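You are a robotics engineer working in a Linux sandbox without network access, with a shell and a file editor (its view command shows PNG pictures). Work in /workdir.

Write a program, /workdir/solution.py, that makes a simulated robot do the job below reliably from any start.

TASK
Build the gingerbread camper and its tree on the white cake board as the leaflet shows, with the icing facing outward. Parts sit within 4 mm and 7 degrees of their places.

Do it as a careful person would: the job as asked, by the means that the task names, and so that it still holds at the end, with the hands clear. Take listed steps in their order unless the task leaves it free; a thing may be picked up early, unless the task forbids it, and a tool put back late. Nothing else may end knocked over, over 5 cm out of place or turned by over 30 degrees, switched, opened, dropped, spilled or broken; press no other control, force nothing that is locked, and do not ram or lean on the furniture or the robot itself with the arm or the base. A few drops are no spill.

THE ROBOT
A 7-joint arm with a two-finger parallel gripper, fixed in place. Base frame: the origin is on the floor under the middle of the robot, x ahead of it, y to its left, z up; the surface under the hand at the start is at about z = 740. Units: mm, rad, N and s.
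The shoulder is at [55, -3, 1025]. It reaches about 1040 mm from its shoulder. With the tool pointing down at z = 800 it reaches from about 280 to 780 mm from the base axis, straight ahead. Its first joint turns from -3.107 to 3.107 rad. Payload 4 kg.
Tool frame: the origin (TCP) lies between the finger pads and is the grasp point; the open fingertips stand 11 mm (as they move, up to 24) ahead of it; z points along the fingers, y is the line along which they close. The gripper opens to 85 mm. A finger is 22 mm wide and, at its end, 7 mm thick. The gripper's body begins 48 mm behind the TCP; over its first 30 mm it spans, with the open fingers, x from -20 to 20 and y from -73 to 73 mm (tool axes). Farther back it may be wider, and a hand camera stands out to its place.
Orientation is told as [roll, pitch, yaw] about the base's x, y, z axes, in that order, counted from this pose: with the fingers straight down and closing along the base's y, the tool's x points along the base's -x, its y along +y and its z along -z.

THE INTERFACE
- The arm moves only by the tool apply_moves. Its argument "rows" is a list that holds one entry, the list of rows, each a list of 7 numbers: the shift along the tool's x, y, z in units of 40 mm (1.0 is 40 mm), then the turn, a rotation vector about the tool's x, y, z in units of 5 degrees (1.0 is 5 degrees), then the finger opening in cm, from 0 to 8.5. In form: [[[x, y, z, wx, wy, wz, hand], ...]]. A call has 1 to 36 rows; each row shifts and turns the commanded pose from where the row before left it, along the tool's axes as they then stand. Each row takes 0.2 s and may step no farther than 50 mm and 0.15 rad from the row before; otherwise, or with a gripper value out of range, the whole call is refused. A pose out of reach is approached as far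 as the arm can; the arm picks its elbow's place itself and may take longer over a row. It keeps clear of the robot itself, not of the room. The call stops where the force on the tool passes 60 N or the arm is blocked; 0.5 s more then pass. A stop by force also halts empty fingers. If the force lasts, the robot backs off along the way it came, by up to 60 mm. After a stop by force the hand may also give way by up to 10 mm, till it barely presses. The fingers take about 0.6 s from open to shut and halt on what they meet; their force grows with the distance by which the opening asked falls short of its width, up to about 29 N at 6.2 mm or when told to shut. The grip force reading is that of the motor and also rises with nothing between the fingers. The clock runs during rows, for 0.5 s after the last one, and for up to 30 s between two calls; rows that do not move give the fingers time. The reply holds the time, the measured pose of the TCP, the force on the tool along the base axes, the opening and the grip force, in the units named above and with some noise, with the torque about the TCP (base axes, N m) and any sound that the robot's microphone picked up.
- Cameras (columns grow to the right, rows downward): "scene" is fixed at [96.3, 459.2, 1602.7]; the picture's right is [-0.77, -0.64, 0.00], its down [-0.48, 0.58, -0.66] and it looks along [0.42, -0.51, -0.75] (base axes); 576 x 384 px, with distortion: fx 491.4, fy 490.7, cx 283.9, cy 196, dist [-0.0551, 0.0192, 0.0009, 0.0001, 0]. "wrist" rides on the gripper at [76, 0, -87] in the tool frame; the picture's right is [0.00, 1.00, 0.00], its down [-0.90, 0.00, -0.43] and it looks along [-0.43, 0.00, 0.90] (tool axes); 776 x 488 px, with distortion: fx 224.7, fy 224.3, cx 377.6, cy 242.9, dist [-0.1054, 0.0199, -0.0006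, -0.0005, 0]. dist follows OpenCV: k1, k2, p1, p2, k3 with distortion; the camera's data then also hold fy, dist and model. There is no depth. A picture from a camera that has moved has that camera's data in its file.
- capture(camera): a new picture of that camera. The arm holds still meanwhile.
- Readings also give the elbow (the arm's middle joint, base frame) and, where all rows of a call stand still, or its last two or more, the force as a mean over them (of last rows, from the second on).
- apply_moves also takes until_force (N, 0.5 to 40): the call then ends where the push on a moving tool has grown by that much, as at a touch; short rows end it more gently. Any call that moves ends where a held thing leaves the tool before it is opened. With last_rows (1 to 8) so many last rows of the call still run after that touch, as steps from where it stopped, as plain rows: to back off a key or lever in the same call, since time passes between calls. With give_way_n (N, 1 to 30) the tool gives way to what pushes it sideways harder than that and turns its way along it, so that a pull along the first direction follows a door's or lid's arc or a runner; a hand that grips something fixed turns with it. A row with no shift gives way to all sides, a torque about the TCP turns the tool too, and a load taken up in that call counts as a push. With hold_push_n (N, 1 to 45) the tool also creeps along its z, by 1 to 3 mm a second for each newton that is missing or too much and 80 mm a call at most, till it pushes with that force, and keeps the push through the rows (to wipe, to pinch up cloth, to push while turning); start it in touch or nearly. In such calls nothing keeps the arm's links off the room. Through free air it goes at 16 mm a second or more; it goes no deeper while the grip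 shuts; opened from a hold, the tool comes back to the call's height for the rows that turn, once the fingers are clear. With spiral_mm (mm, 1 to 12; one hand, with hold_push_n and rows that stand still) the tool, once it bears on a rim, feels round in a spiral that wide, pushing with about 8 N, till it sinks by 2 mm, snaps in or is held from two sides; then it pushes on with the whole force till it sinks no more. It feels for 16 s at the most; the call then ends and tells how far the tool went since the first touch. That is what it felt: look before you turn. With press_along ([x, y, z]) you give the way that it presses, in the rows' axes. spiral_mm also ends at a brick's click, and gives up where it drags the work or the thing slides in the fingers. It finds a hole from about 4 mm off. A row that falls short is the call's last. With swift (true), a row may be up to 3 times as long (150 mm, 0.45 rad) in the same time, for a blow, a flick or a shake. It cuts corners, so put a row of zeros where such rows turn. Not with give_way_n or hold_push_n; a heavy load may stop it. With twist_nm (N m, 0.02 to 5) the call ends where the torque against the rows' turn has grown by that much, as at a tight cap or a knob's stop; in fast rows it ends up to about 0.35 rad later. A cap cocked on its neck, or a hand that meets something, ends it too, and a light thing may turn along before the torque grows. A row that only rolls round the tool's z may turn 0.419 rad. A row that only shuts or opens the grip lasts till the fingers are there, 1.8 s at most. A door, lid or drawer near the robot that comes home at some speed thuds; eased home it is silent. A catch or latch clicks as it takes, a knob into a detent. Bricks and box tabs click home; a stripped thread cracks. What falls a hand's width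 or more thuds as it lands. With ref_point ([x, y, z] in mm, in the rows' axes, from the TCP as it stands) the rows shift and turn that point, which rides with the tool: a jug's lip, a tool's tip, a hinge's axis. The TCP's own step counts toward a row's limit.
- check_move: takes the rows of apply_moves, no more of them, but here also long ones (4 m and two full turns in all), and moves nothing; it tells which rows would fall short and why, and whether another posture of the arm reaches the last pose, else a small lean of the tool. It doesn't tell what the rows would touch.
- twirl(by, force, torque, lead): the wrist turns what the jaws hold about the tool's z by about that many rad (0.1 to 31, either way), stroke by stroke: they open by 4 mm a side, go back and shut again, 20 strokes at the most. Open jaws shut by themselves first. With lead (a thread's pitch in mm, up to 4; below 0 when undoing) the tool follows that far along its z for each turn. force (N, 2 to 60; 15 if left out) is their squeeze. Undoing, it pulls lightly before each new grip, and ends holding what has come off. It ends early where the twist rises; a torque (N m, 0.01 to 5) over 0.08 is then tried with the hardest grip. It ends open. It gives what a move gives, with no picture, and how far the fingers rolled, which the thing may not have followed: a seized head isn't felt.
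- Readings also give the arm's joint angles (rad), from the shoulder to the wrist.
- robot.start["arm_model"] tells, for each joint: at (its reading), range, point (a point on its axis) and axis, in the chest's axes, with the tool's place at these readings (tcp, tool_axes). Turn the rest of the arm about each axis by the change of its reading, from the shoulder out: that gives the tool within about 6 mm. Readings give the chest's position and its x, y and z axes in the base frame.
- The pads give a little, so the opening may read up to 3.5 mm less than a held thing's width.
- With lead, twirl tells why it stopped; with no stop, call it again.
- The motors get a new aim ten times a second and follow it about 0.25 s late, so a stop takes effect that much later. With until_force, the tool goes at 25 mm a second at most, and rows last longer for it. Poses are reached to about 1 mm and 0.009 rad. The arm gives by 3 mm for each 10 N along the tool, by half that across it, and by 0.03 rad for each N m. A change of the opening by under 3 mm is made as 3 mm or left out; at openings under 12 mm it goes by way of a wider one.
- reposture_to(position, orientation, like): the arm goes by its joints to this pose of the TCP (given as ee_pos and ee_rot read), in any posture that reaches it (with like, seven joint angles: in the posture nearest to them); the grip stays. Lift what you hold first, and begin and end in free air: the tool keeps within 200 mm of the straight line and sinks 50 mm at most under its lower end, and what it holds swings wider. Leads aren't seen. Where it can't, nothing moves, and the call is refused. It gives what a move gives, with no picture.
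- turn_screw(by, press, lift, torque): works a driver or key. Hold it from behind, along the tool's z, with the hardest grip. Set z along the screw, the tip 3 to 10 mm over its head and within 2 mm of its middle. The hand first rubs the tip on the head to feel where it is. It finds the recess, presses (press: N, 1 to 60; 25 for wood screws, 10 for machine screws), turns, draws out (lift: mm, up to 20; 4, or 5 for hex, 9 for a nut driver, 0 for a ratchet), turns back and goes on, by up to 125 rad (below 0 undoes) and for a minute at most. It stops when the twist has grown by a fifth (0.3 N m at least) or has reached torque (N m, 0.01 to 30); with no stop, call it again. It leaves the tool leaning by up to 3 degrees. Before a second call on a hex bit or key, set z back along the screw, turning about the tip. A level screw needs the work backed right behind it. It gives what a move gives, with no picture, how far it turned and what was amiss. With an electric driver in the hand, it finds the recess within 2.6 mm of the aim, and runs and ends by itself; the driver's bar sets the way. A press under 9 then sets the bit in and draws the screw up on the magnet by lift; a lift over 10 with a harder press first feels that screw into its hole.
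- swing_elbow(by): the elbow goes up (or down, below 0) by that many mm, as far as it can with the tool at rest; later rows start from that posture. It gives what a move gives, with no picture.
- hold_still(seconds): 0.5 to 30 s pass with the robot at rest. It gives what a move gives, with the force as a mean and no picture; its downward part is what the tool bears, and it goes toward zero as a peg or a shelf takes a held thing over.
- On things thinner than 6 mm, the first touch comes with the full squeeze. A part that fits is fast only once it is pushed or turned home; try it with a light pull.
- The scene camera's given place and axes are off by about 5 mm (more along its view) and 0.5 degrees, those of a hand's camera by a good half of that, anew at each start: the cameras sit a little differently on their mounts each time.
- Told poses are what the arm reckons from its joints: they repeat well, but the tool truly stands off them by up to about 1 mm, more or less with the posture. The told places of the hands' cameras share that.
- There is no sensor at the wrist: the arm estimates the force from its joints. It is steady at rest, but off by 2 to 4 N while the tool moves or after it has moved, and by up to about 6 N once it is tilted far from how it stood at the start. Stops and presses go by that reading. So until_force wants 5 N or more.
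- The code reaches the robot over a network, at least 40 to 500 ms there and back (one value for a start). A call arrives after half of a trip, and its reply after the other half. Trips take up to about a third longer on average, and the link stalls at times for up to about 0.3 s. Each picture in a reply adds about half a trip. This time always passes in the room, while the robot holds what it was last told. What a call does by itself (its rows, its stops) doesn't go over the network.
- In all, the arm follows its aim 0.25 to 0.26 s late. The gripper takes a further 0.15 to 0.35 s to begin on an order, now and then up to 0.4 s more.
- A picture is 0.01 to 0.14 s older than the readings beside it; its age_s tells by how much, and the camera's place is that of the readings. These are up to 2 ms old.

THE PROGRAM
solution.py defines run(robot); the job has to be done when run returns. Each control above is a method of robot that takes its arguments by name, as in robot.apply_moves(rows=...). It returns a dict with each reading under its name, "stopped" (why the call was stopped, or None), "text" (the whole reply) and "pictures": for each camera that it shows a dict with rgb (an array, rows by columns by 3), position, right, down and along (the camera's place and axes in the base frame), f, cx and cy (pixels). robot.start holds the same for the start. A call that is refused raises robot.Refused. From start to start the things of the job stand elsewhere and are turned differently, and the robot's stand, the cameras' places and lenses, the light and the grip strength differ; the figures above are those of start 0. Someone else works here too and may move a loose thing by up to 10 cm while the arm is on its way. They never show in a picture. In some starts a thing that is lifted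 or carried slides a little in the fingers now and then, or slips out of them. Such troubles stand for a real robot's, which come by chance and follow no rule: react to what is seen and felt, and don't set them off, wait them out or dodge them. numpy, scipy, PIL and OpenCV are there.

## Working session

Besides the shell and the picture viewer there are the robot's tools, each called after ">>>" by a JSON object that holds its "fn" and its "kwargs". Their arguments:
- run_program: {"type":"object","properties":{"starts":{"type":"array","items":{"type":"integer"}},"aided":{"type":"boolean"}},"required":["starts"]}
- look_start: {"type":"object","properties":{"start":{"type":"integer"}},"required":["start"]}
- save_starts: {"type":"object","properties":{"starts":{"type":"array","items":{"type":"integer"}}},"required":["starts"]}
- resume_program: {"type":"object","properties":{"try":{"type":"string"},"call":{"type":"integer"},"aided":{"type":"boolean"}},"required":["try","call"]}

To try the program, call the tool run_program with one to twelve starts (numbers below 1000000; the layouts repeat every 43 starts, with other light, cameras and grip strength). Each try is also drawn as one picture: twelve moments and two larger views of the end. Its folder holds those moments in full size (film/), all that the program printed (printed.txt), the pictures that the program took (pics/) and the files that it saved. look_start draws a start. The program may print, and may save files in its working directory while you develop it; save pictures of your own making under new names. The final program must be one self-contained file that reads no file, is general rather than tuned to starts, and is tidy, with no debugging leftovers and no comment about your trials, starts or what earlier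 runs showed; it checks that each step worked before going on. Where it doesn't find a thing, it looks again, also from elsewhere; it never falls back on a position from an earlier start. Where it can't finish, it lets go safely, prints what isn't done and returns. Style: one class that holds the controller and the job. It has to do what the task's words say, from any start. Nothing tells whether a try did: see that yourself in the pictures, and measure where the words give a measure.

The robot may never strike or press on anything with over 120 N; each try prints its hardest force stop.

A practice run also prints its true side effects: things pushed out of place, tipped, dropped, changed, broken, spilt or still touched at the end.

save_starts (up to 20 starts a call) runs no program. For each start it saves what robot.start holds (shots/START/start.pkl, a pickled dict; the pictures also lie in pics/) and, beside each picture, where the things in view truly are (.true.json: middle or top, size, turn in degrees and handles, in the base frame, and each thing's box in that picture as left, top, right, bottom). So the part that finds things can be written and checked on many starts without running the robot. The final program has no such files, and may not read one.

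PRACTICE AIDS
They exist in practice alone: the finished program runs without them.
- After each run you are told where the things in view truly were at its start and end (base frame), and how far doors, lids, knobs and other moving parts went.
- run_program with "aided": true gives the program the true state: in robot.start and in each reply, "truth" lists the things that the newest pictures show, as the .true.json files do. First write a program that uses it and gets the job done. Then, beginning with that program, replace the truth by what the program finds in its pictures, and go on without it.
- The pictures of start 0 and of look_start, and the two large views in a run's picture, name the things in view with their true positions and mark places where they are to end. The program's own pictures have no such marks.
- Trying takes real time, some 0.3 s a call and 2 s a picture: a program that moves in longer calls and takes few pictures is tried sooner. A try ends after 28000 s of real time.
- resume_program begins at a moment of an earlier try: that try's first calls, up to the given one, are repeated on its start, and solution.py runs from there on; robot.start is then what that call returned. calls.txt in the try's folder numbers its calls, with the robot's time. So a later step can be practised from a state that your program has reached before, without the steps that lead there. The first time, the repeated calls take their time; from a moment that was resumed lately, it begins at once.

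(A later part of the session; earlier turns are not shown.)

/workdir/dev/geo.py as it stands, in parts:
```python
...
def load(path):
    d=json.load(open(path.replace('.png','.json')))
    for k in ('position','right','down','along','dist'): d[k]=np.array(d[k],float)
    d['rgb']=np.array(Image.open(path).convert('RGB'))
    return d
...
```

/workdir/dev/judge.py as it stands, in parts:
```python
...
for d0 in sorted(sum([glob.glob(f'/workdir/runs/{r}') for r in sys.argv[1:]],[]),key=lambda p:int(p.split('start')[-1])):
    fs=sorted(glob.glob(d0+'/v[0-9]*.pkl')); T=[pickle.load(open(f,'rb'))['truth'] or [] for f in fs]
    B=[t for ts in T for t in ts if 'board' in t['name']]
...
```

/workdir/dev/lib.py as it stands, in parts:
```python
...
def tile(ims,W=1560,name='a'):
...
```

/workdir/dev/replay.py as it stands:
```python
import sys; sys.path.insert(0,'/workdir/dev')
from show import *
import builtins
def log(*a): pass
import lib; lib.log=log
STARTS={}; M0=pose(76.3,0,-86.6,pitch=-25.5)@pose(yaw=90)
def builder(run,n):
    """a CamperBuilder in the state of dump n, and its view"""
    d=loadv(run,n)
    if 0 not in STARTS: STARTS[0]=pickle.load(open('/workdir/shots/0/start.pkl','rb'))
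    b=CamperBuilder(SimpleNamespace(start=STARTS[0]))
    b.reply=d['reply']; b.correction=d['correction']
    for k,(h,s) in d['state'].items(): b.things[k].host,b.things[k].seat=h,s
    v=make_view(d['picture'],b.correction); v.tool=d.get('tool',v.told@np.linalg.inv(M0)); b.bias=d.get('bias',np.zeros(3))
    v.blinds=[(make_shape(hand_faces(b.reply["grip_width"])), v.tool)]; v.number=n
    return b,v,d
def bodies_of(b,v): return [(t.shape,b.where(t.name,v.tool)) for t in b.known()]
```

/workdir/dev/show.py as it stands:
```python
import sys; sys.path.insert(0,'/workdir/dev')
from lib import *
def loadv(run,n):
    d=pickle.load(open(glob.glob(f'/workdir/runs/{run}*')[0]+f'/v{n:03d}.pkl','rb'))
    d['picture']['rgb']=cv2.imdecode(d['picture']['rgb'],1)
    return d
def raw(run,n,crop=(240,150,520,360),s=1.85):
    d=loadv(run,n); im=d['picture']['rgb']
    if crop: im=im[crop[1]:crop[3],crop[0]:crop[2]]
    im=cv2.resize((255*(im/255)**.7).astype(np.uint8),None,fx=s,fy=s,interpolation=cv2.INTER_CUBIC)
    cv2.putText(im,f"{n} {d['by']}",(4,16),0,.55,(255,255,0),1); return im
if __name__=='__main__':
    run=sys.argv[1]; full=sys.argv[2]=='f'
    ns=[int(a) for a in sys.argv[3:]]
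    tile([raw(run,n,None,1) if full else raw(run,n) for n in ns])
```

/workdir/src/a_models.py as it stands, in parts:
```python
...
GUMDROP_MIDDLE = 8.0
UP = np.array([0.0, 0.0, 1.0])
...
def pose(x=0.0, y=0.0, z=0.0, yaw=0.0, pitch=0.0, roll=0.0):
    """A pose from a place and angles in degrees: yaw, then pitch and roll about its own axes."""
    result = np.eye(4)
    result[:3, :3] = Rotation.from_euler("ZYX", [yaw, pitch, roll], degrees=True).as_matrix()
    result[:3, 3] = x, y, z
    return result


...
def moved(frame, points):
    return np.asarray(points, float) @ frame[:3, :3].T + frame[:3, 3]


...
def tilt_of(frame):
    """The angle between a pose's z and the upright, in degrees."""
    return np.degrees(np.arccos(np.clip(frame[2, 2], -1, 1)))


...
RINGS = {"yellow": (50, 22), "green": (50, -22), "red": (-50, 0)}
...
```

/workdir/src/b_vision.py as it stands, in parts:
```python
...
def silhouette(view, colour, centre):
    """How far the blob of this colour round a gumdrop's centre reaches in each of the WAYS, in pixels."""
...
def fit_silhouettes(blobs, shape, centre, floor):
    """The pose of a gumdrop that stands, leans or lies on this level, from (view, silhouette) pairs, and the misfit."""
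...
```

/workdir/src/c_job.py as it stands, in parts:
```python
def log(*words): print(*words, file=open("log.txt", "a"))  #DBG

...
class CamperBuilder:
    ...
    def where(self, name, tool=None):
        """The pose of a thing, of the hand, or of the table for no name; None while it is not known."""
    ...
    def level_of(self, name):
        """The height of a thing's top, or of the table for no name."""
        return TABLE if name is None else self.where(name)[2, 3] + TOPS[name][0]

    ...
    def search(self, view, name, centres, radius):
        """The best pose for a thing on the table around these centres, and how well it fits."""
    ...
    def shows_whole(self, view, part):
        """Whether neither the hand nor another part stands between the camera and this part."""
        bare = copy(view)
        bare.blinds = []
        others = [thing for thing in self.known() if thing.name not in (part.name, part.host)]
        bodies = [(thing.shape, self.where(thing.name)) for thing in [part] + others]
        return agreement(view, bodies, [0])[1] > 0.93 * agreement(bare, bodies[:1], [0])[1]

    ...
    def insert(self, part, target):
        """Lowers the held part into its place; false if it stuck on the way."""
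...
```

View /workdir/runs/041_start58/film.png

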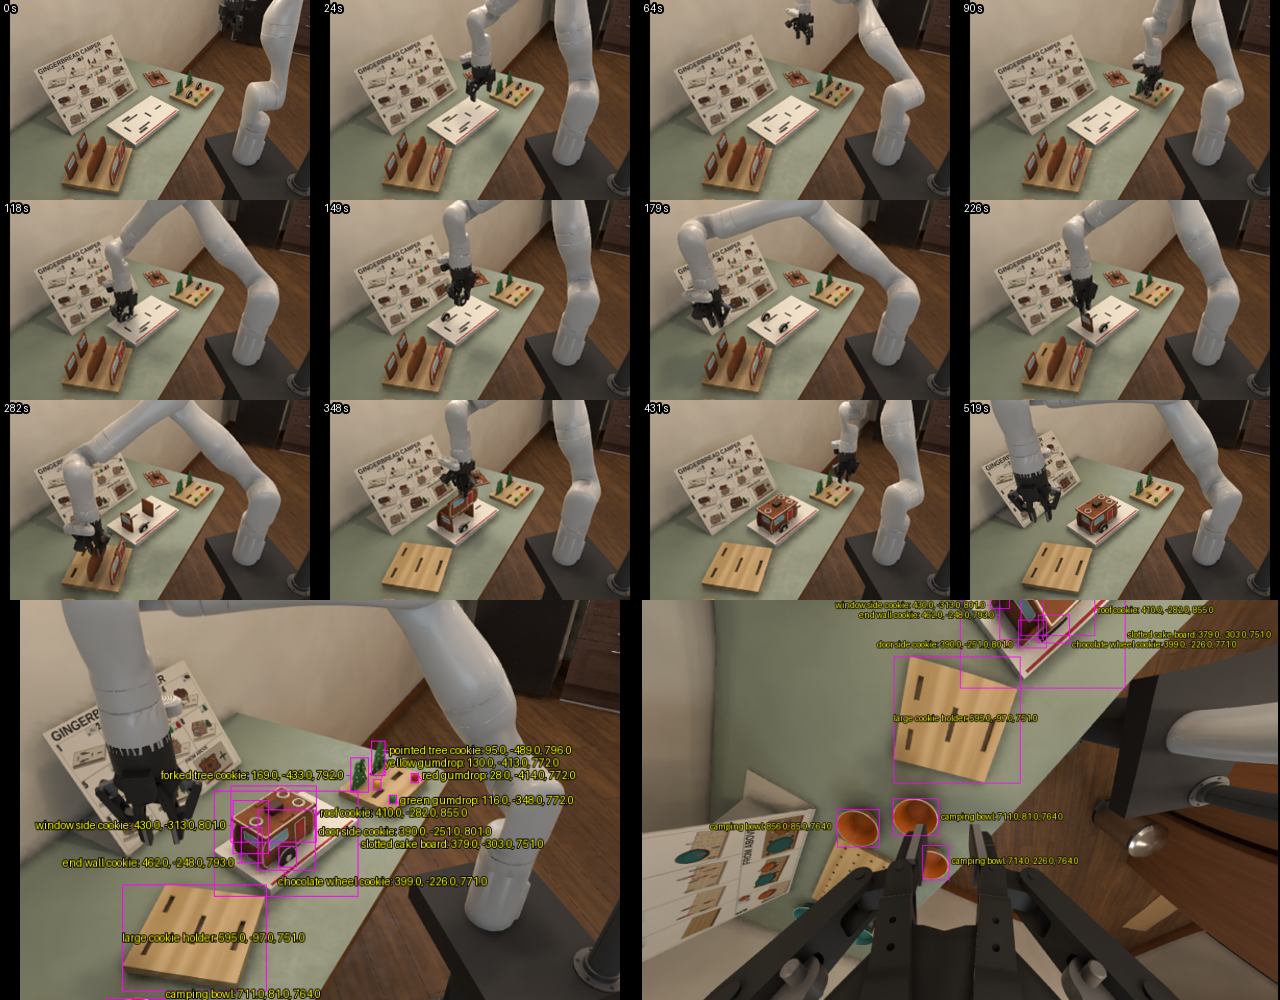

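View /workdir/tmp/a.png

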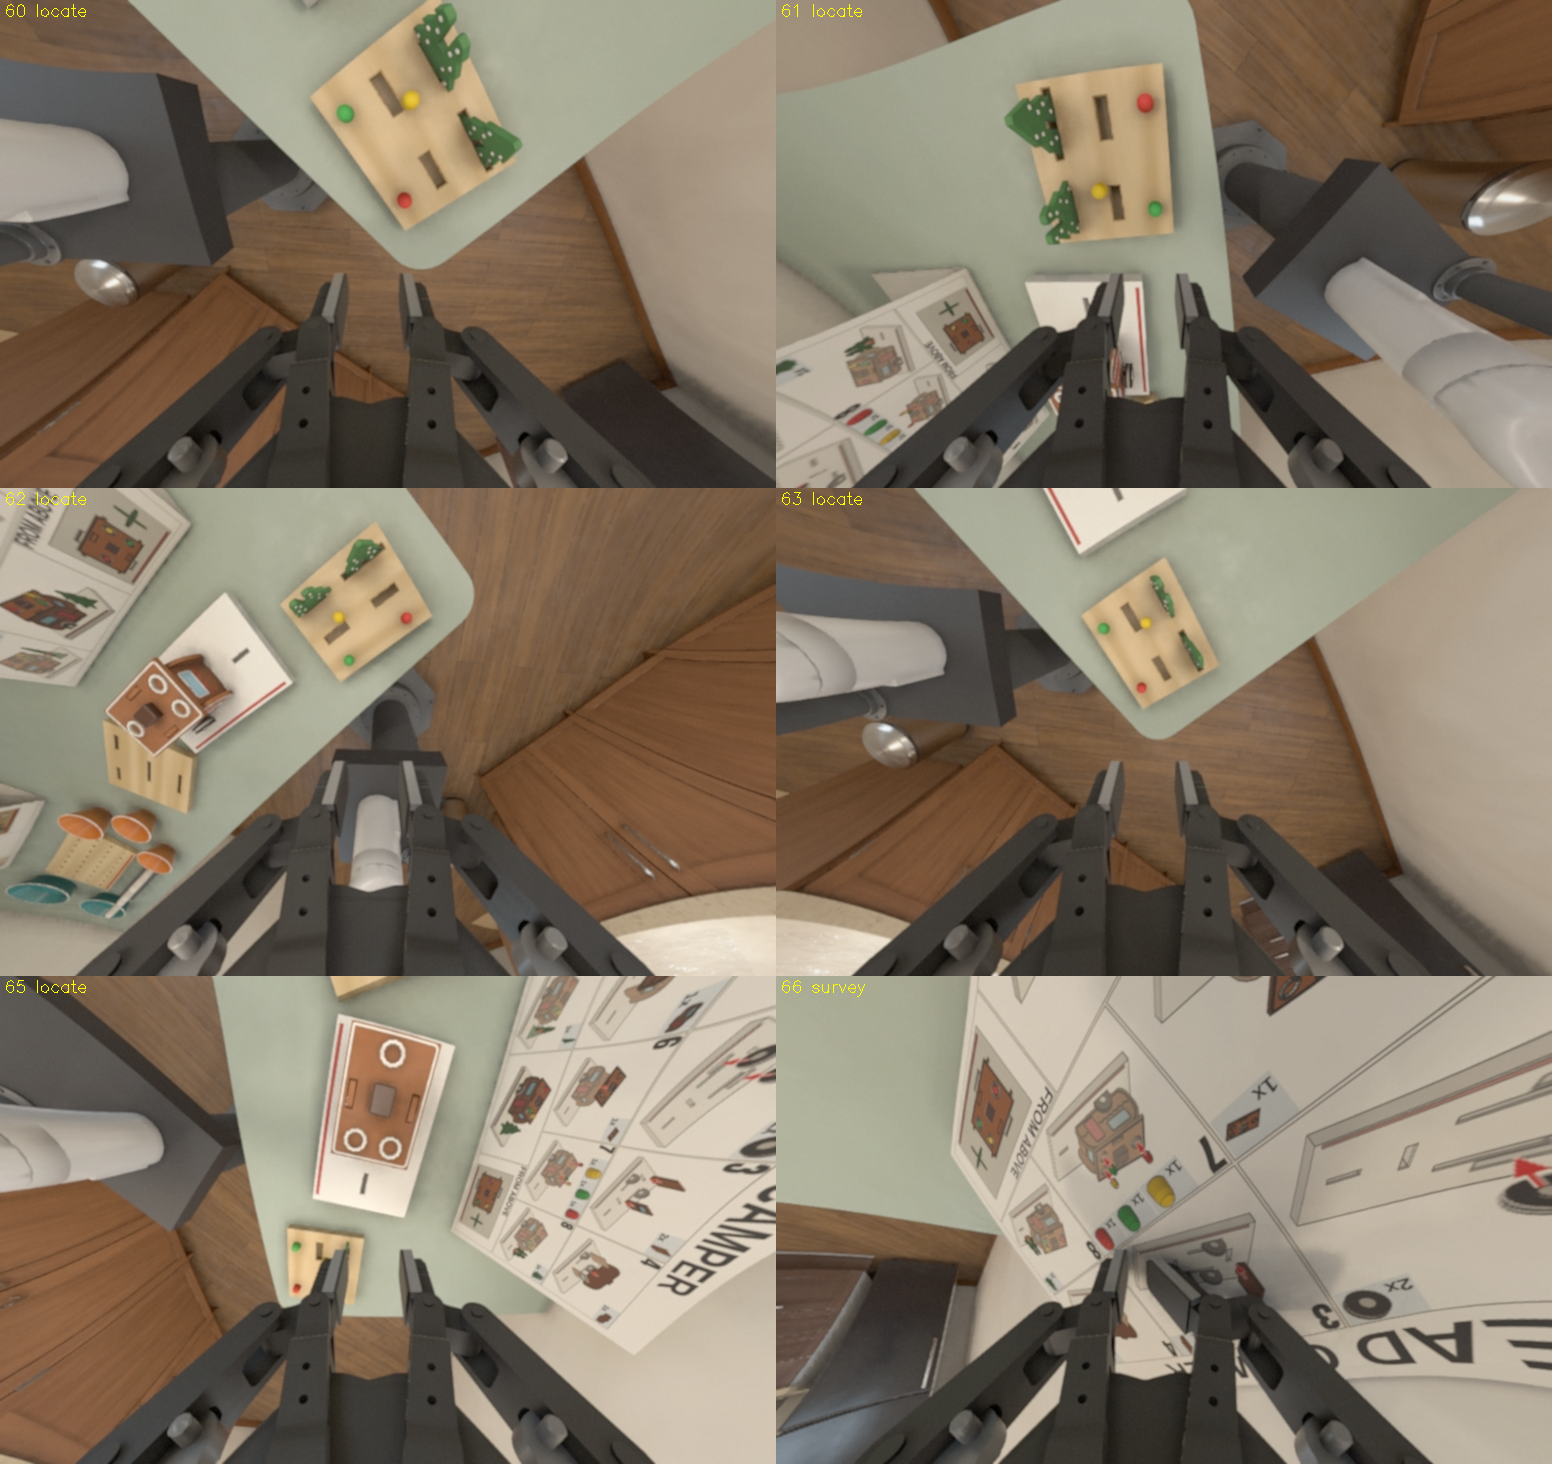

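```bash
cd /workdir && cat > tmp/h3.py <<'P'
import glob,re,sys,collections,numpy as np
D=collections.defaultdict(list); F=collections.defaultdict(list); T=collections.defaultdict(list); R=collections.defaultdict(list)
for f in sum([glob.glob(f'/workdir/runs/{r}/log.txt') for r in sys.argv[1:]],[]):
    L=open(f).read().split('\n'); step=''
    for i,l in enumerate(L):
        if l.startswith('STEP'): step=' '.join(l.split()[1:-1])
        m=re.search(r'fit ([a-z ]+): \[([^\]]*)\] \+-\[([^\]]*)\] share (\S+) n (\d+) colour (\S+) area (\d+) least (\S+)',l)
        if m and step=='review': R[m[1]].append([float(m[4]),float(m[6]),float(m[7]),np.abs(np.array(m[2].split(),float)).max()])
        elif m and len(m[2].split())==3: T[m[1],step].append([float(m[4]),float(m[6]),float(m[8]),np.abs(np.array(m[2].split(),float)).max()])
        if 'feel' in l:
            a=[float(x) for x in re.findall(r'-?\d+\.\d*(?:e-?\d+)?',l)]
            if 'above' in l: a0=a
            else: F[l.split()[1],l.split()[2]].append(a[2]-a0[2])
        if l.strip().startswith('seated'):
            m=re.search(r'fit .*: \[([^\]]*)\] \+-.* share (\S+) n (\d+) colour (\S+) area (\d+)',L[i+1])
            v=np.array(m[1].split(),float); D[step].append([np.abs(v).max(),float(m[2]),float(m[4]),float(m[5]),int(m[3])])
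np.set_printoptions(suppress=True,linewidth=200)
for k in D:
    a=np.array(D[k]); print('post',k,len(a),'move max',a[:,0].max().round(1),'share',np.percentile(a[:,1],[0,20,50]).round(2),'colour min',a[:,2].min(),'area',a[:,3].min(),'n',a[:,4].min())
for k in F: print('feel',k,np.percentile(F[k],[0,50,90,100]).round(1))
for k in T:
    a=np.array(T[k])
    if a[:,0].min()<0.62 or a[:,2].min()<0.35 or a[:,1].min()<0.55: print('track',k,len(a),'share',np.percentile(a[:,0],[0,5,50]).round(2),'colour',np.percentile(a[:,1],[0,5,50]).round(2),'least',np.percentile(a[:,2],[0,5,50]).round(2),'move',np.percentile(a[:,3],[50,95,100]).round(1))
for k in R:
    a=np.array(R[k]); print('review',k,'share',a[:,0].min(),'colour',a[:,1].min(),'area',a[:,2].min(),a[:,2].max(),'move',a[:,3].max())
P
python3 tmp/h3.py '041_*'; for s in 61 62 86 89; do grep -B4 -A0 "NOTE survey" runs/041_start$s/log.txt | cut -c1-140 | grep -v silh; done
```

```text
post first wheel 12 move max 0.9 share [0.87 0.89 0.92] colour min 0.61 area 1537.0 n 132.0
post second wheel 12 move max 1.1 share [0.87 0.9  0.92] colour min 0.54 area 1494.0 n 132.0
post rear wall 12 move max 1.8 share [0.84 0.93 0.99] colour min 0.76 area 1025.0 n 44.0
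post front wall 12 move max 2.3 share [0.91 0.93 1.  ] colour min 0.72 area 1012.0 n 44.0
post window side 12 move max 2.1 share [0.8  0.81 0.86] colour min 0.7 area 1958.0 n 103.0
post door side 12 move max 1.8 share [0.67 0.74 0.78] colour min 0.82 area 1931.0 n 94.0
post roof 14 move max 1.3 share [0.71 0.8  0.82] colour min 0.73 area 15090.0 n 354.0
post yellow gumdrop 10 move max 0.9 share [0.65 0.72 0.82] colour min 0.89 area 496.0 n 15.0
post green gumdrop 10 move max 0.8 share [0.86 0.88 0.94] colour min 0.86 area 490.0 n 19.0
post red gumdrop 10 move max 1.6 share [0.48 0.66 0.88] colour min 0.88 area 507.0 n 15.0
post forked tree 10 move max 1.6 share [0.79 0.82 0.88] colour min 0.64 area 729.0 n 60.0
post pointed tree 10 move max 1.8 share [0.8  0.85 0.9 ] colour min 0.79 area 540.0 n 34.0
feel ('wheel', 'half') [-1.9  0.1  1.7  3. ]
feel ('wheel', 'down') [-1.4  0.8  2.4  2.8]
feel ('wall', 'half') [-2.1  0.4  1.7  2.4]
feel ('wall', 'down') [-3.   1.4  2.5  3.1]
feel ('side', 'half') [-2.7  0.4  1.4  1.8]
feel ('side', 'down') [-1.6  0.6  2.   2.1]
feel ('roof', 'half') [-0.8  0.4  1.5  2.5]
feel ('roof', 'down') [-0.9  0.4  1.4  2.2]
feel ('gumdrop', 'down') [-2.1  0.6  3.   3.2]
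feel ('forked', 'half') [-1.4  0.   0.9  2.4]
feel ('forked', 'down') [-0.7  0.9  2.2  2.9]
feel ('pointed', 'half') [-2.8  0.2  3.   3.6]
feel ('pointed', 'down') [-0.2  1.8  3.   3.9]
track ('large holder', 'rear wall') 24 share [0.66 0.68 0.76] colour [0.51 0.54 0.67] least [0.4  0.47 0.6 ] move [0.2 0.6 0.7]
track ('large holder', 'front wall') 24 share [0.67 0.69 0.74] colour [0.53 0.57 0.71] least [0.47 0.51 0.62] move [0.4 0.6 1.1]
review cake board share 0.89 colour 0.76 area 29239.0 32777.0 move 0.57
review first wheel share 0.0 colour 0.0 area 0.0 4.0 move 0.0
review second wheel share 0.0 colour 0.0 area 0.0 5.0 move 0.0
review rear wall share 0.0 colour 0.0 area 0.0 12.0 move 0.0
review front wall share 0.0 colour 0.0 area 0.0 14.0 move 0.0
review window side share 0.75 colour 0.88 area 900.0 1030.0 move 1.85
review door side share 0.75 colour 0.9 area 903.0 1027.0 move 1.7
review roof share 0.89 colour 0.76 area 48261.0 54875.0 move 0.39
review yellow gumdrop share 0.56 colour 0.93 area 926.0 1064.0 move 1.26
review green gumdrop share 0.74 colour 0.88 area 946.0 1066.0 move 1.21
review red gumdrop share 0.86 colour 0.89 area 1111.0 1254.0 move 1.26
review forked tree share 0.67 colour 0.68 area 1036.0 1138.0 move 1.14
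review pointed tree share 0.89 colour 0.68 area 3329.0 3916.0 move 2.71
   v72 fit yellow gumdrop: [-0.42 -1.35] +-[0.41 0.3 ] share 0.65 n 20 colour 0.95 area 481 least 0.49
   v72 fit yellow gumdrop: [-2.76 -2.09] +-[1.09 1.53] share 0.41 n 7 colour 0.49 area 174 least 0.45
   v72 fit yellow gumdrop: [-0.23 -0.53] +-[2.82 1.6 ] share 0.32 n 7 colour 0.50 area 151 least 0.36
   NOTE survey [ 343.  -491.   861.7] tilt 6 toward -100 misfit 0.65
   v76 fit red gumdrop: [0. 0.] +-[4. 4.] share 0.00 n 0 colour 0.48 area 141 least 0.25
   v76 fit red gumdrop: [0. 0.] +-[4. 4.] share 0.00 n 0 colour 0.00 area 0 least 0.00
   v76 fit red gumdrop: [0. 0.] +-[4. 4.] share 0.00 n 0 colour 0.49 area 129 least 0.27
   NOTE survey [ 244.9 -465.4  862. ] tilt 5 toward -86 misfit 0.59
   v76 fit red gumdrop: [ 1.69 -1.45] +-[1.21 1.99] share 0.22 n 6 colour 0.44 area 330 least 0.14
   v76 fit red gumdrop: [0. 0.] +-[4. 4.] share 0.00 n 0 colour 0.00 area 0 least 0.00
   v76 fit red gumdrop: [0. 0.] +-[4. 4.] share 0.00 n 0 colour 0.00 area 0 least 0.00
   NOTE survey [400.7 -84.2 861.7] tilt 4 toward -60 misfit 0.66
   v76 fit red gumdrop: [0. 0.] +-[4. 4.] share 0.00 n 0 colour 0.00 area 0 least 0.00
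   v76 fit red gumdrop: [0. 0.] +-[4. 4.] share 0.00 n 0 colour 0.00 area 0 least 0.00
   v76 fit red gumdrop: [0. 0.] +-[4. 4.] share 0.00 n 0 colour 0.00 area 0 least 0.00
   NOTE survey [ 273.  -325.9  861.7] tilt 7 toward 142 misfit 0.45
```

```bash
cd /workdir && cat > tmp/g6.py <<'P'
import sys; sys.path.insert(0,'/workdir/dev')
from replay import *
for run,name in (('041_start61','yellow gumdrop'),('041_start62','red gumdrop'),('041_start86','red gumdrop'),('041_start89','red gumdrop'),('040_start17','yellow gumdrop')):
    ns=[n for n in range(1,110) if os.path.exists(f'/workdir/runs/{run}/v{n:03d}.pkl') and pickle.load(open(f'/workdir/runs/{run}/v{n:03d}.pkl','rb'))['by']=='survey'][:6]
    if run.startswith('040'): ns=list(range(4,10))
    blobs=[]
    for n in ns:
        b,v,d=builder(run,n); part=b.things[name]
        centre=moved(b.where(name),GUMDROP_MIDDLE*UP); floor=b.level_of(part.host)
        s=silhouette(v,name.split()[0],centre)
        if s is not None and b.shows_whole(v,part): blobs.append((v,s))
    t=[t for t in d['truth'] if name in t['name']][0]
    print(run,ns,len(blobs),'truth',t['centre'],t['tilt'],floor)
    for up in (0,1,2,3):
        m,mis=fit_silhouettes(blobs,part.shape,centre,floor+up)
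        print('   ',up,m[:3,3].round(1),round(tilt_of(m),1),round(mis,2))
    if run=='041_start89': tile([raw(run,n,(300,120,460,240),3.2) for n in ns])
P
python3 tmp/g6.py
```

```text
041_start61 [73, 74, 75, 76, 77, 78] 6 truth [344.0, -491.0, 861.0] 0 851.0
    0 [ 343.  -491.   861.7] 5.9 0.65
    1 [ 343.  -491.   861.7] 5.8 0.65
    2 [ 343.  -491.   861.6] 6.3 0.65
    3 [ 343.  -491.1  861. ] 4.3 0.58
041_start62 [77, 78, 79, 80, 81, 82] 6 truth [245.0, -466.0, 861.0] 0 851.0
    0 [ 244.9 -465.4  862. ] 4.7 0.59
    1 [ 244.9 -465.4  862. ] 4.7 0.59
    2 [ 244.9 -465.4  862. ] 4.7 0.59
    3 [ 244.9 -465.5  861.7] 4.5 0.55
041_start86 [77, 78, 79, 80, 81, 82] 6 truth [401.0, -84.0, 861.0] 0 851.0
    0 [400.7 -84.2 861.7] 3.9 0.66
    1 [400.7 -84.2 861.7] 3.9 0.66
    2 [400.7 -84.2 861.7] 3.9 0.66
    3 [400.7 -84.3 861.1] 2.9 0.61
041_start89 [77, 78, 79, 80, 81, 82] 6 truth [272.0, -325.0, 862.0] 12 851.0
    0 [ 273.  -325.9  861.7] 6.8 0.45
    1 [ 273.  -325.9  861.7] 6.8 0.45
    2 [ 272.9 -325.8  861.7] 7.0 0.44
    3 [ 272.8 -325.8  861.5] 5.4 0.41
040_start17 [4, 5, 6, 7, 8, 9] 6 truth [458.0, -384.0, 862.0] 69 851.0
    0 [ 456.9 -384.   861.8] 69.8 0.65
    1 [ 456.9 -384.   861.8] 69.9 0.65
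    2 [ 456.9 -384.   861.8] 69.9 0.65
    3 [ 456.9 -384.   861.8] 69.4 0.65
```

```bash
cd /workdir && cat > tmp/g7.py <<'P'
import sys; sys.path.insert(0,'/workdir/dev')
from replay import *
run,name,a,b=sys.argv[1],sys.argv[2],int(sys.argv[3]),int(sys.argv[4])
for n in range(a,b+1):
    try: bb,v,d=builder(run,n)
    except Exception as e: break
    ts=[t for t in d['truth'] if name in t['name']]; r=[t for t in d['truth'] if 'roof' in t['name']]
    print(n,d['by'],[(t['centre'],t['tilt']) for t in ts],bb.things[name].host,moved(bb.where(name,v.tool),[0,0,9.7]).round(1),[(t['centre'],t['yaw'],t['tilt']) for t in r],bb.where('roof')[:3,3].round(1))
P
python3 tmp/g7.py 041_start89 'red gumdrop' 68 99 | cut -c1-200; sed -n '/STEP red/,/STEP forked/p' runs/041_start89/log.txt | cut -c1-150
```

```text
68 inspect [([-32.0, -557.0, 772.0], 0)] small holder [ -31.7 -558.6  771.7] [([317.0, -347.0, 855.0], -26.0, 0)] [ 317.8 -347.6  844. ]
69 reach_for [([-32.0, -557.0, 772.0], 0)] small holder [ -31.7 -558.6  771.7] [([317.0, -347.0, 855.0], -26.0, 0)] [ 317.8 -347.6  844. ]
70 reach_for [([-32.0, -557.0, 772.0], 0)] small holder [ -31.4 -558.   771.7] [([317.0, -347.0, 855.0], -26.0, 0)] [ 317.8 -347.6  844. ]
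71 reach_for [([-32.0, -557.0, 772.0], 0)] small holder [ -31.2 -558.   771.7] [([317.0, -347.0, 855.0], -26.0, 0)] [ 317.8 -347.6  844. ]
72 carry [([273.0, -326.0, 889.0], 0)] hand [ 272.9 -326.5  889.1] [([317.0, -347.0, 855.0], -26.0, 0)] [ 317.8 -347.6  844. ]
73 carry [([272.0, -326.0, 868.0], 0)] hand [ 272.6 -326.1  868.6] [([317.0, -347.0, 855.0], -26.0, 0)] [ 317.8 -347.6  844. ]
74 inspect [([272.0, -325.0, 862.0], 12)] roof [ 273.  -325.6  860.7] [([318.0, -347.0, 855.0], -26.0, 0)] [ 318.  -347.4  844. ]
75 recheck [([272.0, -325.0, 862.0], 12)] roof [ 273.  -325.6  860.7] [([318.0, -347.0, 855.0], -26.0, 0)] [ 318.  -347.4  844. ]
76 locate [([272.0, -325.0, 862.0], 12)] roof [ 273.4 -325.8  860.7] [([318.0, -347.0, 855.0], -26.0, 0)] [ 318.4 -347.6  844. ]
77 survey [([272.0, -325.0, 862.0], 12)] roof [ 273.7 -326.8  860.7] [([318.0, -347.0, 855.0], -26.0, 0)] [ 318.4 -347.6  844. ]
78 survey [([272.0, -325.0, 862.0], 12)] roof [ 273.7 -326.8  860.7] [([318.0, -347.0, 855.0], -26.0, 0)] [ 318.4 -347.6  844. ]
79 survey [([272.0, -325.0, 862.0], 12)] roof [ 273.7 -326.8  860.7] [([318.0, -347.0, 855.0], -26.0, 0)] [ 318.4 -347.6  844. ]
80 survey [([272.0, -325.0, 862.0], 12)] roof [ 273.7 -326.8  860.7] [([318.0, -347.0, 855.0], -26.0, 0)] [ 318.4 -347.6  844. ]
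81 survey [([272.0, -325.0, 862.0], 12)] roof [ 273.7 -326.8  860.7] [([318.0, -347.0, 855.0], -26.0, 0)] [ 318.4 -347.6  844. ]
82 survey [([272.0, -325.0, 862.0], 12)] roof [ 273.7 -326.8  860.7] [([318.0, -347.0, 855.0], -26.0, 0)] [ 318.4 -347.6  844. ]
83 reach_for [([272.0, -325.0, 862.0], 12)] roof [ 273.  -325.9  860.7] [([318.0, -347.0, 855.0], -26.0, 0)] [ 318.4 -347.6  844. ]
84 reach_for [([272.0, -325.0, 862.0], 12)] roof [ 273.  -325.9  860.7] [([318.0, -347.0, 855.0], -26.0, 0)] [ 318.4 -347.6  844. ]
85 reach_for [([272.0, -325.0, 862.0], 12)] roof [ 273.  -325.9  860.7] [([318.0, -347.0, 855.0], -26.0, 0)] [ 318.4 -347.6  844. ]
86 carry [([272.0, -325.0, 862.0], 12)] roof [ 273.  -325.9  860.7] [([318.0, -347.0, 855.0], -26.0, 0)] [ 318.4 -347.6  844. ]
87 carry [([272.0, -325.0, 862.0], 12)] roof [ 273.3 -325.5  860.7] [([318.0, -347.0, 855.0], -26.0, 0)] [ 318.7 -347.3  844. ]
88 carry [([272.0, -325.0, 862.0], 12)] roof [ 272.8 -325.6  860.7] [([318.0, -347.0, 855.0], -26.0, 0)] [ 318.2 -347.4  844. ]
89 inspect [([272.0, -325.0, 862.0], 12)] roof [ 272.8 -325.8  860.7] [([318.0, -347.0, 855.0], -26.0, 0)] [ 318.2 -347.5  844. ]
90 reach_for [([272.0, -325.0, 862.0], 12)] roof [ 272.8 -325.8  860.7] [([318.0, -347.0, 855.0], -26.0, 0)] [ 318.2 -347.5  844. ]
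91 reach_for [([272.0, -325.0, 862.0], 12)] roof [ 272.8 -325.8  860.7] [([318.0, -347.0, 855.0], -26.0, 0)] [ 318.2 -347.5  844. ]
92 reach_for [([272.0, -325.0, 862.0], 12)] roof [ 272.8 -325.8  860.7] [([318.0, -347.0, 855.0], -26.0, 0)] [ 318.2 -347.5  844. ]
93 carry [([272.0, -325.0, 862.0], 12)] roof [ 272.8 -325.8  860.7] [([318.0, -347.0, 855.0], -26.0, 0)] [ 318.2 -347.5  844. ]
94 carry [([272.0, -325.0, 862.0], 12)] roof [ 272.7 -326.4  860.7] [([318.0, -347.0, 855.0], -26.0, 0)] [ 318.2 -348.   844. ]
95 carry [([272.0, -325.0, 862.0], 12)] roof [ 272.9 -326.3  860.7] [([318.0, -347.0, 855.0], -26.0, 0)] [ 318.4 -348.   844. ]
96 inspect [([273.0, -326.0, 861.0], 0)] roof [ 273.1 -326.4  860.7] [([318.0, -347.0, 855.0], -26.0, 0)] [ 318.5 -348.1  844. ]
97 review [([273.0, -326.0, 861.0], 0)] roof [ 273.1 -326.4  860.7] [([318.0, -347.0, 855.0], -26.0, 0)] [ 318.5 -348.1  844. ]
98 review [([273.0, -326.0, 861.0], 0)] roof [ 273.1 -326.4  860.7] [([318.0, -347.0, 855.0], -26.0, 0)] [ 318.5 -348.1  844. ]
99 review [([273.0, -326.0, 861.0], 0)] roof [ 273.1 -326.4  860.7] [([318.0, -347.0, 855.0], -26.0, 0)] [ 318.5 -348.1  844. ]
STEP red gumdrop 456.2
   plan red gumdrop: cost 0.0 roof heading 30 pitch 0 lean 0 goal 10
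   v69 fit small holder: [-0.03  0.01  0.05] +-[0.12 0.09 0.09] share 0.82 n 458 colour 0.89 area 18501 least 0.72
   v69 fit red gumdrop: [-0.66 -0.18] +-[0.43 0.38] share 1.00 n 27 colour 0.92 area 244 least 1.00
   v70 fit small holder: [-0.03  0.16 -0.03] +-[0.08 0.07 0.07] share 0.72 n 389 colour 0.89 area 35982 least 0.59
   v70 fit red gumdrop: [-0.13  0.04] +-[0.21 0.19] share 1.00 n 42 colour 0.94 area 573 least 1.00
   v71 fit red gumdrop: [-0.03 -0.08] +-[0.15 0.13] share 1.00 n 54 colour 0.90 area 916 least 1.00
   grip asked 15.95 gap 16.3 force 1.5 [-2.1, 1.8, 1.5]
   grip asked 15.60 gap 16.3 force 2.3 [-2.2, 1.9, 1.7]
   closed 16.3 2.3 [-2.2, 1.9, 1.7] [-0.08 -0.04  0.25  0.   -0.11 -0.13]
   lifted 16.3 3.2 [0.0, 1.7, 1.6]
   v72 fit cake board: [-0.3  -0.04  0.  ] +-[0.06 0.04 0.04] share 0.85 n 882 colour 0.87 area 52172 least 0.78
   v72 fit roof: [ 0.26 -0.02  0.26] +-[0.06 0.06 0.07] share 0.79 n 582 colour 0.81 area 30907 least 0.77
   v73 fit cake board: [ 0.09  0.23 -0.03] +-[0.05 0.04 0.04] share 0.83 n 838 colour 0.86 area 61336 least 0.71
   v73 fit roof: [ 0.04  0.08 -0.03] +-[0.05 0.05 0.06] share 0.74 n 538 colour 0.81 area 39441 least 0.68
   feel gumdrop above [-1.1, 2.5, 1.4] [ 0.1 -0.7  6.7]
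   feel gumdrop down [-2.6, 1.1, 3.3] [-0.3 -0.3  1.3]
   seated [ 0.32 -0.08  0.31] [-2.4, 1.3, 5.5] 16.3 3.5
   v74 fit red gumdrop: [-1.56 -1.  ] +-[0.52 0.42] share 0.48 n 16 colour 0.96 area 559 least 0.27
   v75 fit cake board: [ 0.4  -0.02  0.  ] +-[0.07 0.05 0.04] share 0.88 n 819 colour 0.87 area 38440 least 0.82
   v76 fit red gumdrop: [1.96 0.59] +-[1.83 1.63] share 0.04 n 2 colour 0.50 area 929 least 0.01
   v76 fit red gumdrop: [-0.06  1.14] +-[0.34 0.4 ] share 0.26 n 12 colour 0.42 area 894 least 0.21
   v76 fit red gumdrop: [0.78 0.71] +-[2.83 3.04] share 0.03 n 1 colour 0.25 area 354 least 0.09
   v76 fit red gumdrop: [1.76 4.29] +-[1.85 1.12] share 0.30 n 6 colour 0.33 area 350 least 0.20
   v76 fit red gumdrop: [ 0.28 -0.88] +-[0.31 0.26] share 0.58 n 21 colour 0.96 area 534 least 0.50
   v76 fit red gumdrop: [-1.57 -2.17] +-[1.33 0.74] share 0.12 n 5 colour 0.48 area 527 least 0.04
   v76 fit red gumdrop: [0. 0.] +-[4. 4.] share 0.00 n 0 colour 0.47 area 199 least 0.19
   v76 fit red gumdrop: [0. 0.] +-[4. 4.] share 0.00 n 0 colour 0.00 area 0 least 0.00
   v76 fit red gumdrop: [0. 0.] +-[4. 4.] share 0.00 n 0 colour 0.00 area 0 least 0.00
   v76 fit red gumdrop: [0. 0.] +-[4. 4.] share 0.00 n 0 colour 0.00 area 0 least 0.00
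   v76 fit red gumdrop: [0. 0.] +-[4. 4.] share 0.00 n 0 colour 0.00 area 0 least 0.00
   silhouettes 6 [(np.float64(3.1), -0.1, 0.1, 1.0), (np.float64(3.2), -0.1, 0.1, 1.0), (np.float64(19.8), -0.5, -0.9, -0.0), (np.float64(20.3), 1.0, 
   NOTE survey [ 273.  -325.9  861.7] tilt 7 toward 142 misfit 0.45
STEP forked tree 524.2
```

View /workdir/tmp/a.png

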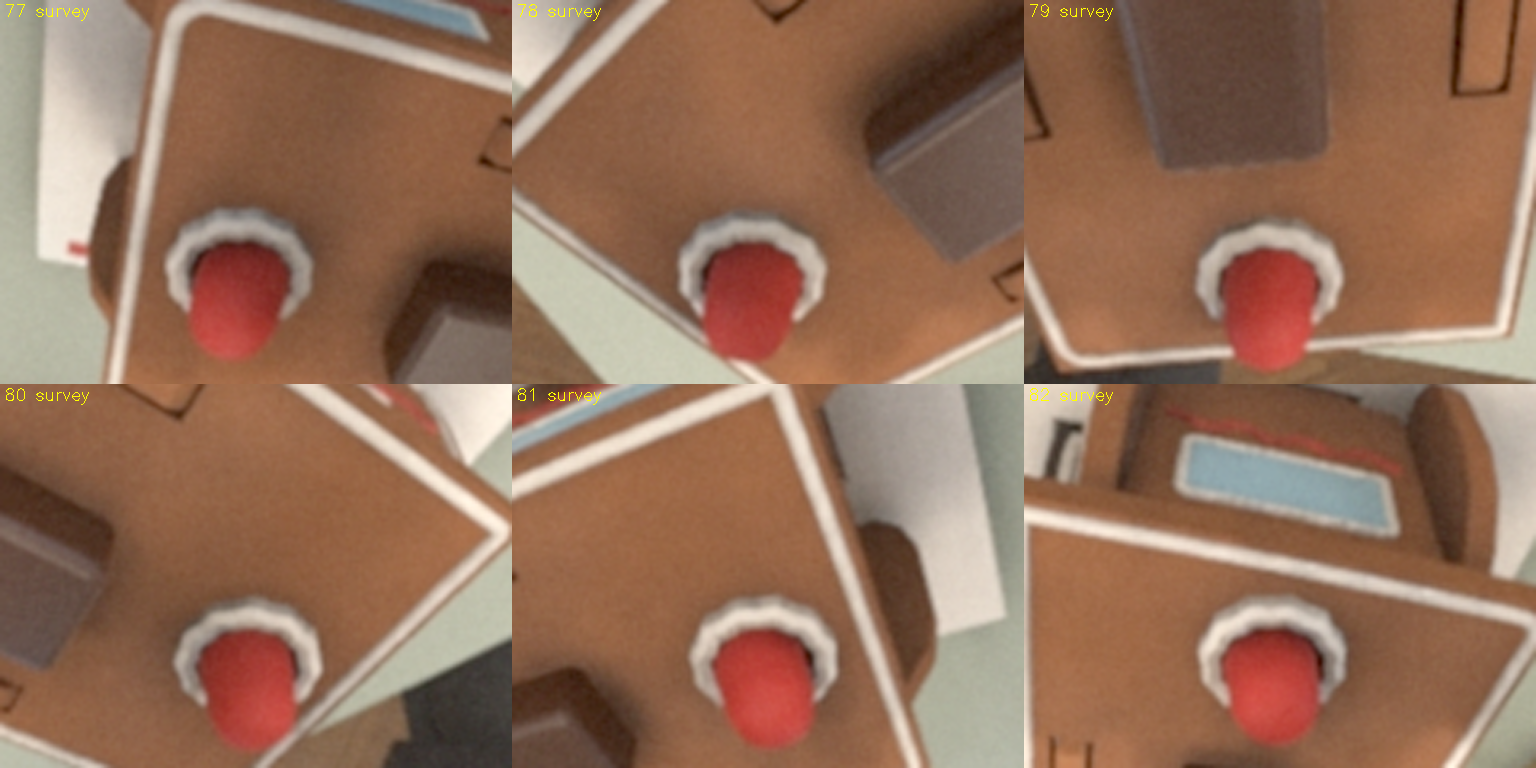

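```bash
cd /workdir && cat > tmp/g8.py <<'P'
import sys; sys.path.insert(0,'/workdir/dev')
from replay import *
np.set_printoptions(suppress=True,linewidth=200,precision=2)
rows=[]
for d0 in sorted(sum([glob.glob(f'/workdir/runs/{r}') for r in sys.argv[1:]],[])):
    D=[pickle.load(open(f,'rb')) for f in sorted(glob.glob(d0+'/v[0-9]*.pkl'))]
    for c in RINGS:
        name=c+' gumdrop'
        idx=[i for i,d in enumerate(D[:-1]) if d['state'][name][0]=='hand' and D[i+1]['state'][name][0]=='roof']
        for i in idx:
            d,e=D[i],D[i+1]
            g=[t for t in d['truth'] if name in t['name']]; r=[t for t in d['truth'] if 'roof' in t['name']]; g2=[t for t in e['truth'] if name in t['name']]
            if not g or not r or 'tool' not in d: continue
            R=pose(*r[0]['centre'],r[0]['yaw']); ring=moved(R,[*RINGS[c],0])
            Rb=e['state']['cake board'][1]@e['state']['roof'][1]; ringb=moved(Rb,[*RINGS[c],0])
            gb=moved(d['tool']@d['state'][name][1],[0,0,9.7]); T=d['tool'][:3,:3]
            eg=np.array(g[0]['centre'])-gb; er=ring-ringb; er[2]=0
            rows.append([list(RINGS).index(c),*(eg@T),*((eg-er)@T)[:2],*((eg-er)@R[:3,:3])[:2],*((np.array(g2[0]['centre'])-ring)@R[:3,:3])[:2],*((np.array(g2[0]['centre'])-ring)@T)[:2],g2[0]['tilt']])
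            if g2[0]['tilt']>2: print(os.path.basename(d0),c,np.array(rows[-1]))
a=np.array(rows); print(len(a)); print('cols: c, gum err tool xyz, rel err tool xy, rel err roof xy, final in roof xy, final in tool xy, tilt')
print(a.mean(0)); print(a.std(0))
for k in range(3): print(a[a[:,0]==k].mean(0))
P
python3 tmp/g8.py '034_*' '035_*' '041_*'; grep -h -A1 "feel gumdrop down" runs/041_*/log.txt | grep -v "^--" | paste - - | cut -c1-150
```

```text
041_start89 red [ 2.   -0.44  0.44  0.56  0.53 -0.05  0.49 -0.22 -0.09  0.05 -0.09  0.02 12.  ]
70
cols: c, gum err tool xyz, rel err tool xy, rel err roof xy, final in roof xy, final in tool xy, tilt
[ 0.99  0.54 -0.06 -0.19  0.57  0.19  0.27  0.08  0.33  0.15  0.59  0.23  0.17]
[0.82 0.85 0.59 0.29 0.68 0.51 0.64 0.77 0.64 0.78 0.63 0.6  1.42]
[ 0.    0.28 -0.13 -0.2   0.38  0.11  0.28  0.16  0.25  0.16  0.57  0.24  0.  ]
[ 1.    0.75 -0.01 -0.22  0.86  0.18  0.45  0.01  0.55  0.15  0.84  0.1   0.  ]
[ 2.    0.6  -0.03 -0.15  0.48  0.3   0.07  0.06  0.2   0.14  0.37  0.36  0.52]
   feel gumdrop down [-1.8, -3.8, 2.9] [0.3 0.2 0. ]	   seated [0.25 0.21 0.02] [-1.8, -3.8, 2.9] 16.4 2.1
   feel gumdrop down [-0.6, -0.9, 0.5] [0.3 0.5 0.3]	   seated [-0.22 -0.15 -0.21] [0.0, -1.8, -0.1] 16.4 1.9
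   feel gumdrop down [-2.0, -2.4, 1.6] [-0.3  0.  -0.2]	   seated [-0.25  0.02 -0.19] [-2.0, -2.4, 1.6] 16.0 2.8
   feel gumdrop down [0.9, -2.6, -1.5] [ 0.  -0.1  0.2]	   seated [ 0.04 -0.06  0.2 ] [0.9, -2.6, -1.5] 16.3 1.4
   feel gumdrop down [0.8, -1.4, -1.3] [-0.5 -0.9  0.4]	   seated [ 0.21  0.18 -0.3 ] [0.4, -0.5, 0.0] 16.3 1.8
   feel gumdrop down [1.0, -2.2, -1.0] [ 0.1 -0.1 -0. ]	   seated [ 0.14  0.06 -0.1 ] [-0.1, -1.6, -1.3] 16.3 1.6
   feel gumdrop down [0.5, -0.6, 2.8] [ 0.5 -0.2  0.6]	   seated [-0.14 -0.43 -0.21] [-1.1, 0.4, 1.3] 16.6 1.6
   feel gumdrop down [-0.5, 0.2, 4.1] [-0.5 -0.2  0.4]	   seated [ 0.27 -0.13 -0.2 ] [0.4, 0.3, 3.7] 16.6 1.6
   feel gumdrop down [-1.8, 0.0, 3.8] [ 0.3 -0.2  0. ]	   seated [ 0.26 -0.16  0.01] [-1.8, 0.0, 3.8] 16.6 1.1
   feel gumdrop down [-0.4, -0.8, 4.5] [ 0.3 -0.4 -0.1]	   seated [-0.75  0.57  0.2 ] [0.1, -2.6, 1.7] 16.4 1.5
   feel gumdrop down [1.2, -0.5, 1.6] [-0.1 -0.2  0.2]	   seated [-0.08 -0.24  0.2 ] [1.2, -0.5, 1.6] 16.4 2.0
   feel gumdrop down [-0.2, 0.1, 2.2] [-0.2  0.1 -0.1]	   seated [-0.25  0.09 -0.1 ] [-0.2, 0.1, 2.2] 16.4 2.3
   feel gumdrop down [0.1, -1.3, -0.4] [-0.5 -0.1  0. ]	   seated [-0.27 -0.38  0.12] [1.0, 0.8, -1.0] 16.3 2.2
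   feel gumdrop down [1.4, 0.2, 1.0] [0.2 0.3 0.5]	   seated [ 0.61  0.47 -0.  ] [0.8, -0.2, -1.6] 16.3 2.1
   feel gumdrop down [0.8, -0.9, -0.3] [-0.1  0.1  0.4]	   seated [-0.14  0.08  0.39] [0.8, -0.9, -0.3] 16.3 2.8
   feel gumdrop down [-0.6, -0.5, 3.6] [-0.3 -0.2  2. ]	   seated [-0.23  0.14 -0.25] [-1.3, 0.4, 6.3] 17.3 4.7
   feel gumdrop down [0.2, 0.8, 2.2] [-0.2 -0.   0.5]	   seated [ 0.37  0.16 -0.4 ] [1.3, -0.3, 2.3] 16.7 2.3
   feel gumdrop down [0.5, 0.0, 0.8] [0.1 0.1 0.4]	   seated [0.1  0.12 0.4 ] [0.5, 0.0, 0.8] 16.4 1.9
   feel gumdrop down [0.2, 0.1, 0.3] [-0.1 -0.4  1. ]	   seated [-0.55 -0.13 -0.12] [0.1, 0.3, 0.3] 16.4 2.3
   feel gumdrop down [-0.6, 1.1, 1.2] [-0.3 -0.2  0.1]	   seated [-0.27 -0.25  0.1 ] [-0.6, 1.1, 1.2] 16.4 2.1
   feel gumdrop down [0.7, 1.1, 0.9] [0.3 0.  0.3]	   seated [0.28 0.01 0.31] [0.7, 1.1, 0.9] 16.4 3.2
   feel gumdrop down [-1.4, -1.5, 2.4] [0.4 0.1 0.1]	   seated [ 0.15 -0.12  0.13] [-1.6, -1.6, 4.7] 16.5 1.8
   feel gumdrop down [-0.5, -1.1, 2.1] [0.  0.1 0.2]	   seated [0.03 0.06 0.2 ] [-0.5, -1.1, 2.1] 16.5 2.0
   feel gumdrop down [1.1, -1.2, 1.3] [-0.   0.1 -0. ]	   seated [-0.03  0.13 -0.  ] [1.1, -1.2, 1.3] 16.5 2.0
   feel gumdrop down [-2.0, 0.5, 1.1] [0.2 0.1 1. ]	   seated [-1.03 -0.17 -0.17] [-1.7, 1.9, 1.4] 16.3 2.4
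   feel gumdrop down [-0.1, 1.5, 0.8] [ 0.1  0.4 -0.1]	   seated [ 0.15  0.39 -0.1 ] [-0.1, 1.5, 0.8] 16.3 2.7
   feel gumdrop down [-2.6, 1.1, 3.3] [-0.3 -0.3  1.3]	   seated [ 0.32 -0.08  0.31] [-2.4, 1.3, 5.5] 16.3 3.5
   feel gumdrop down [0.3, 0.2, -0.8] [0.  0.  0.2]	   seated [0.03 0.   0.19] [0.3, 0.2, -0.8] 16.4 1.5
   feel gumdrop down [0.5, -0.5, 1.4] [-0.2  0.5  0.3]	   seated [-0.5  -0.58  0.  ] [0.4, -1.4, 2.7] 16.4 1.9
   feel gumdrop down [0.3, 0.1, 1.3] [-0.3  0.  -0.2]	   seated [-0.33 -0.08 -0.1 ] [-0.1, 0.2, 0.3] 16.4 1.8
```

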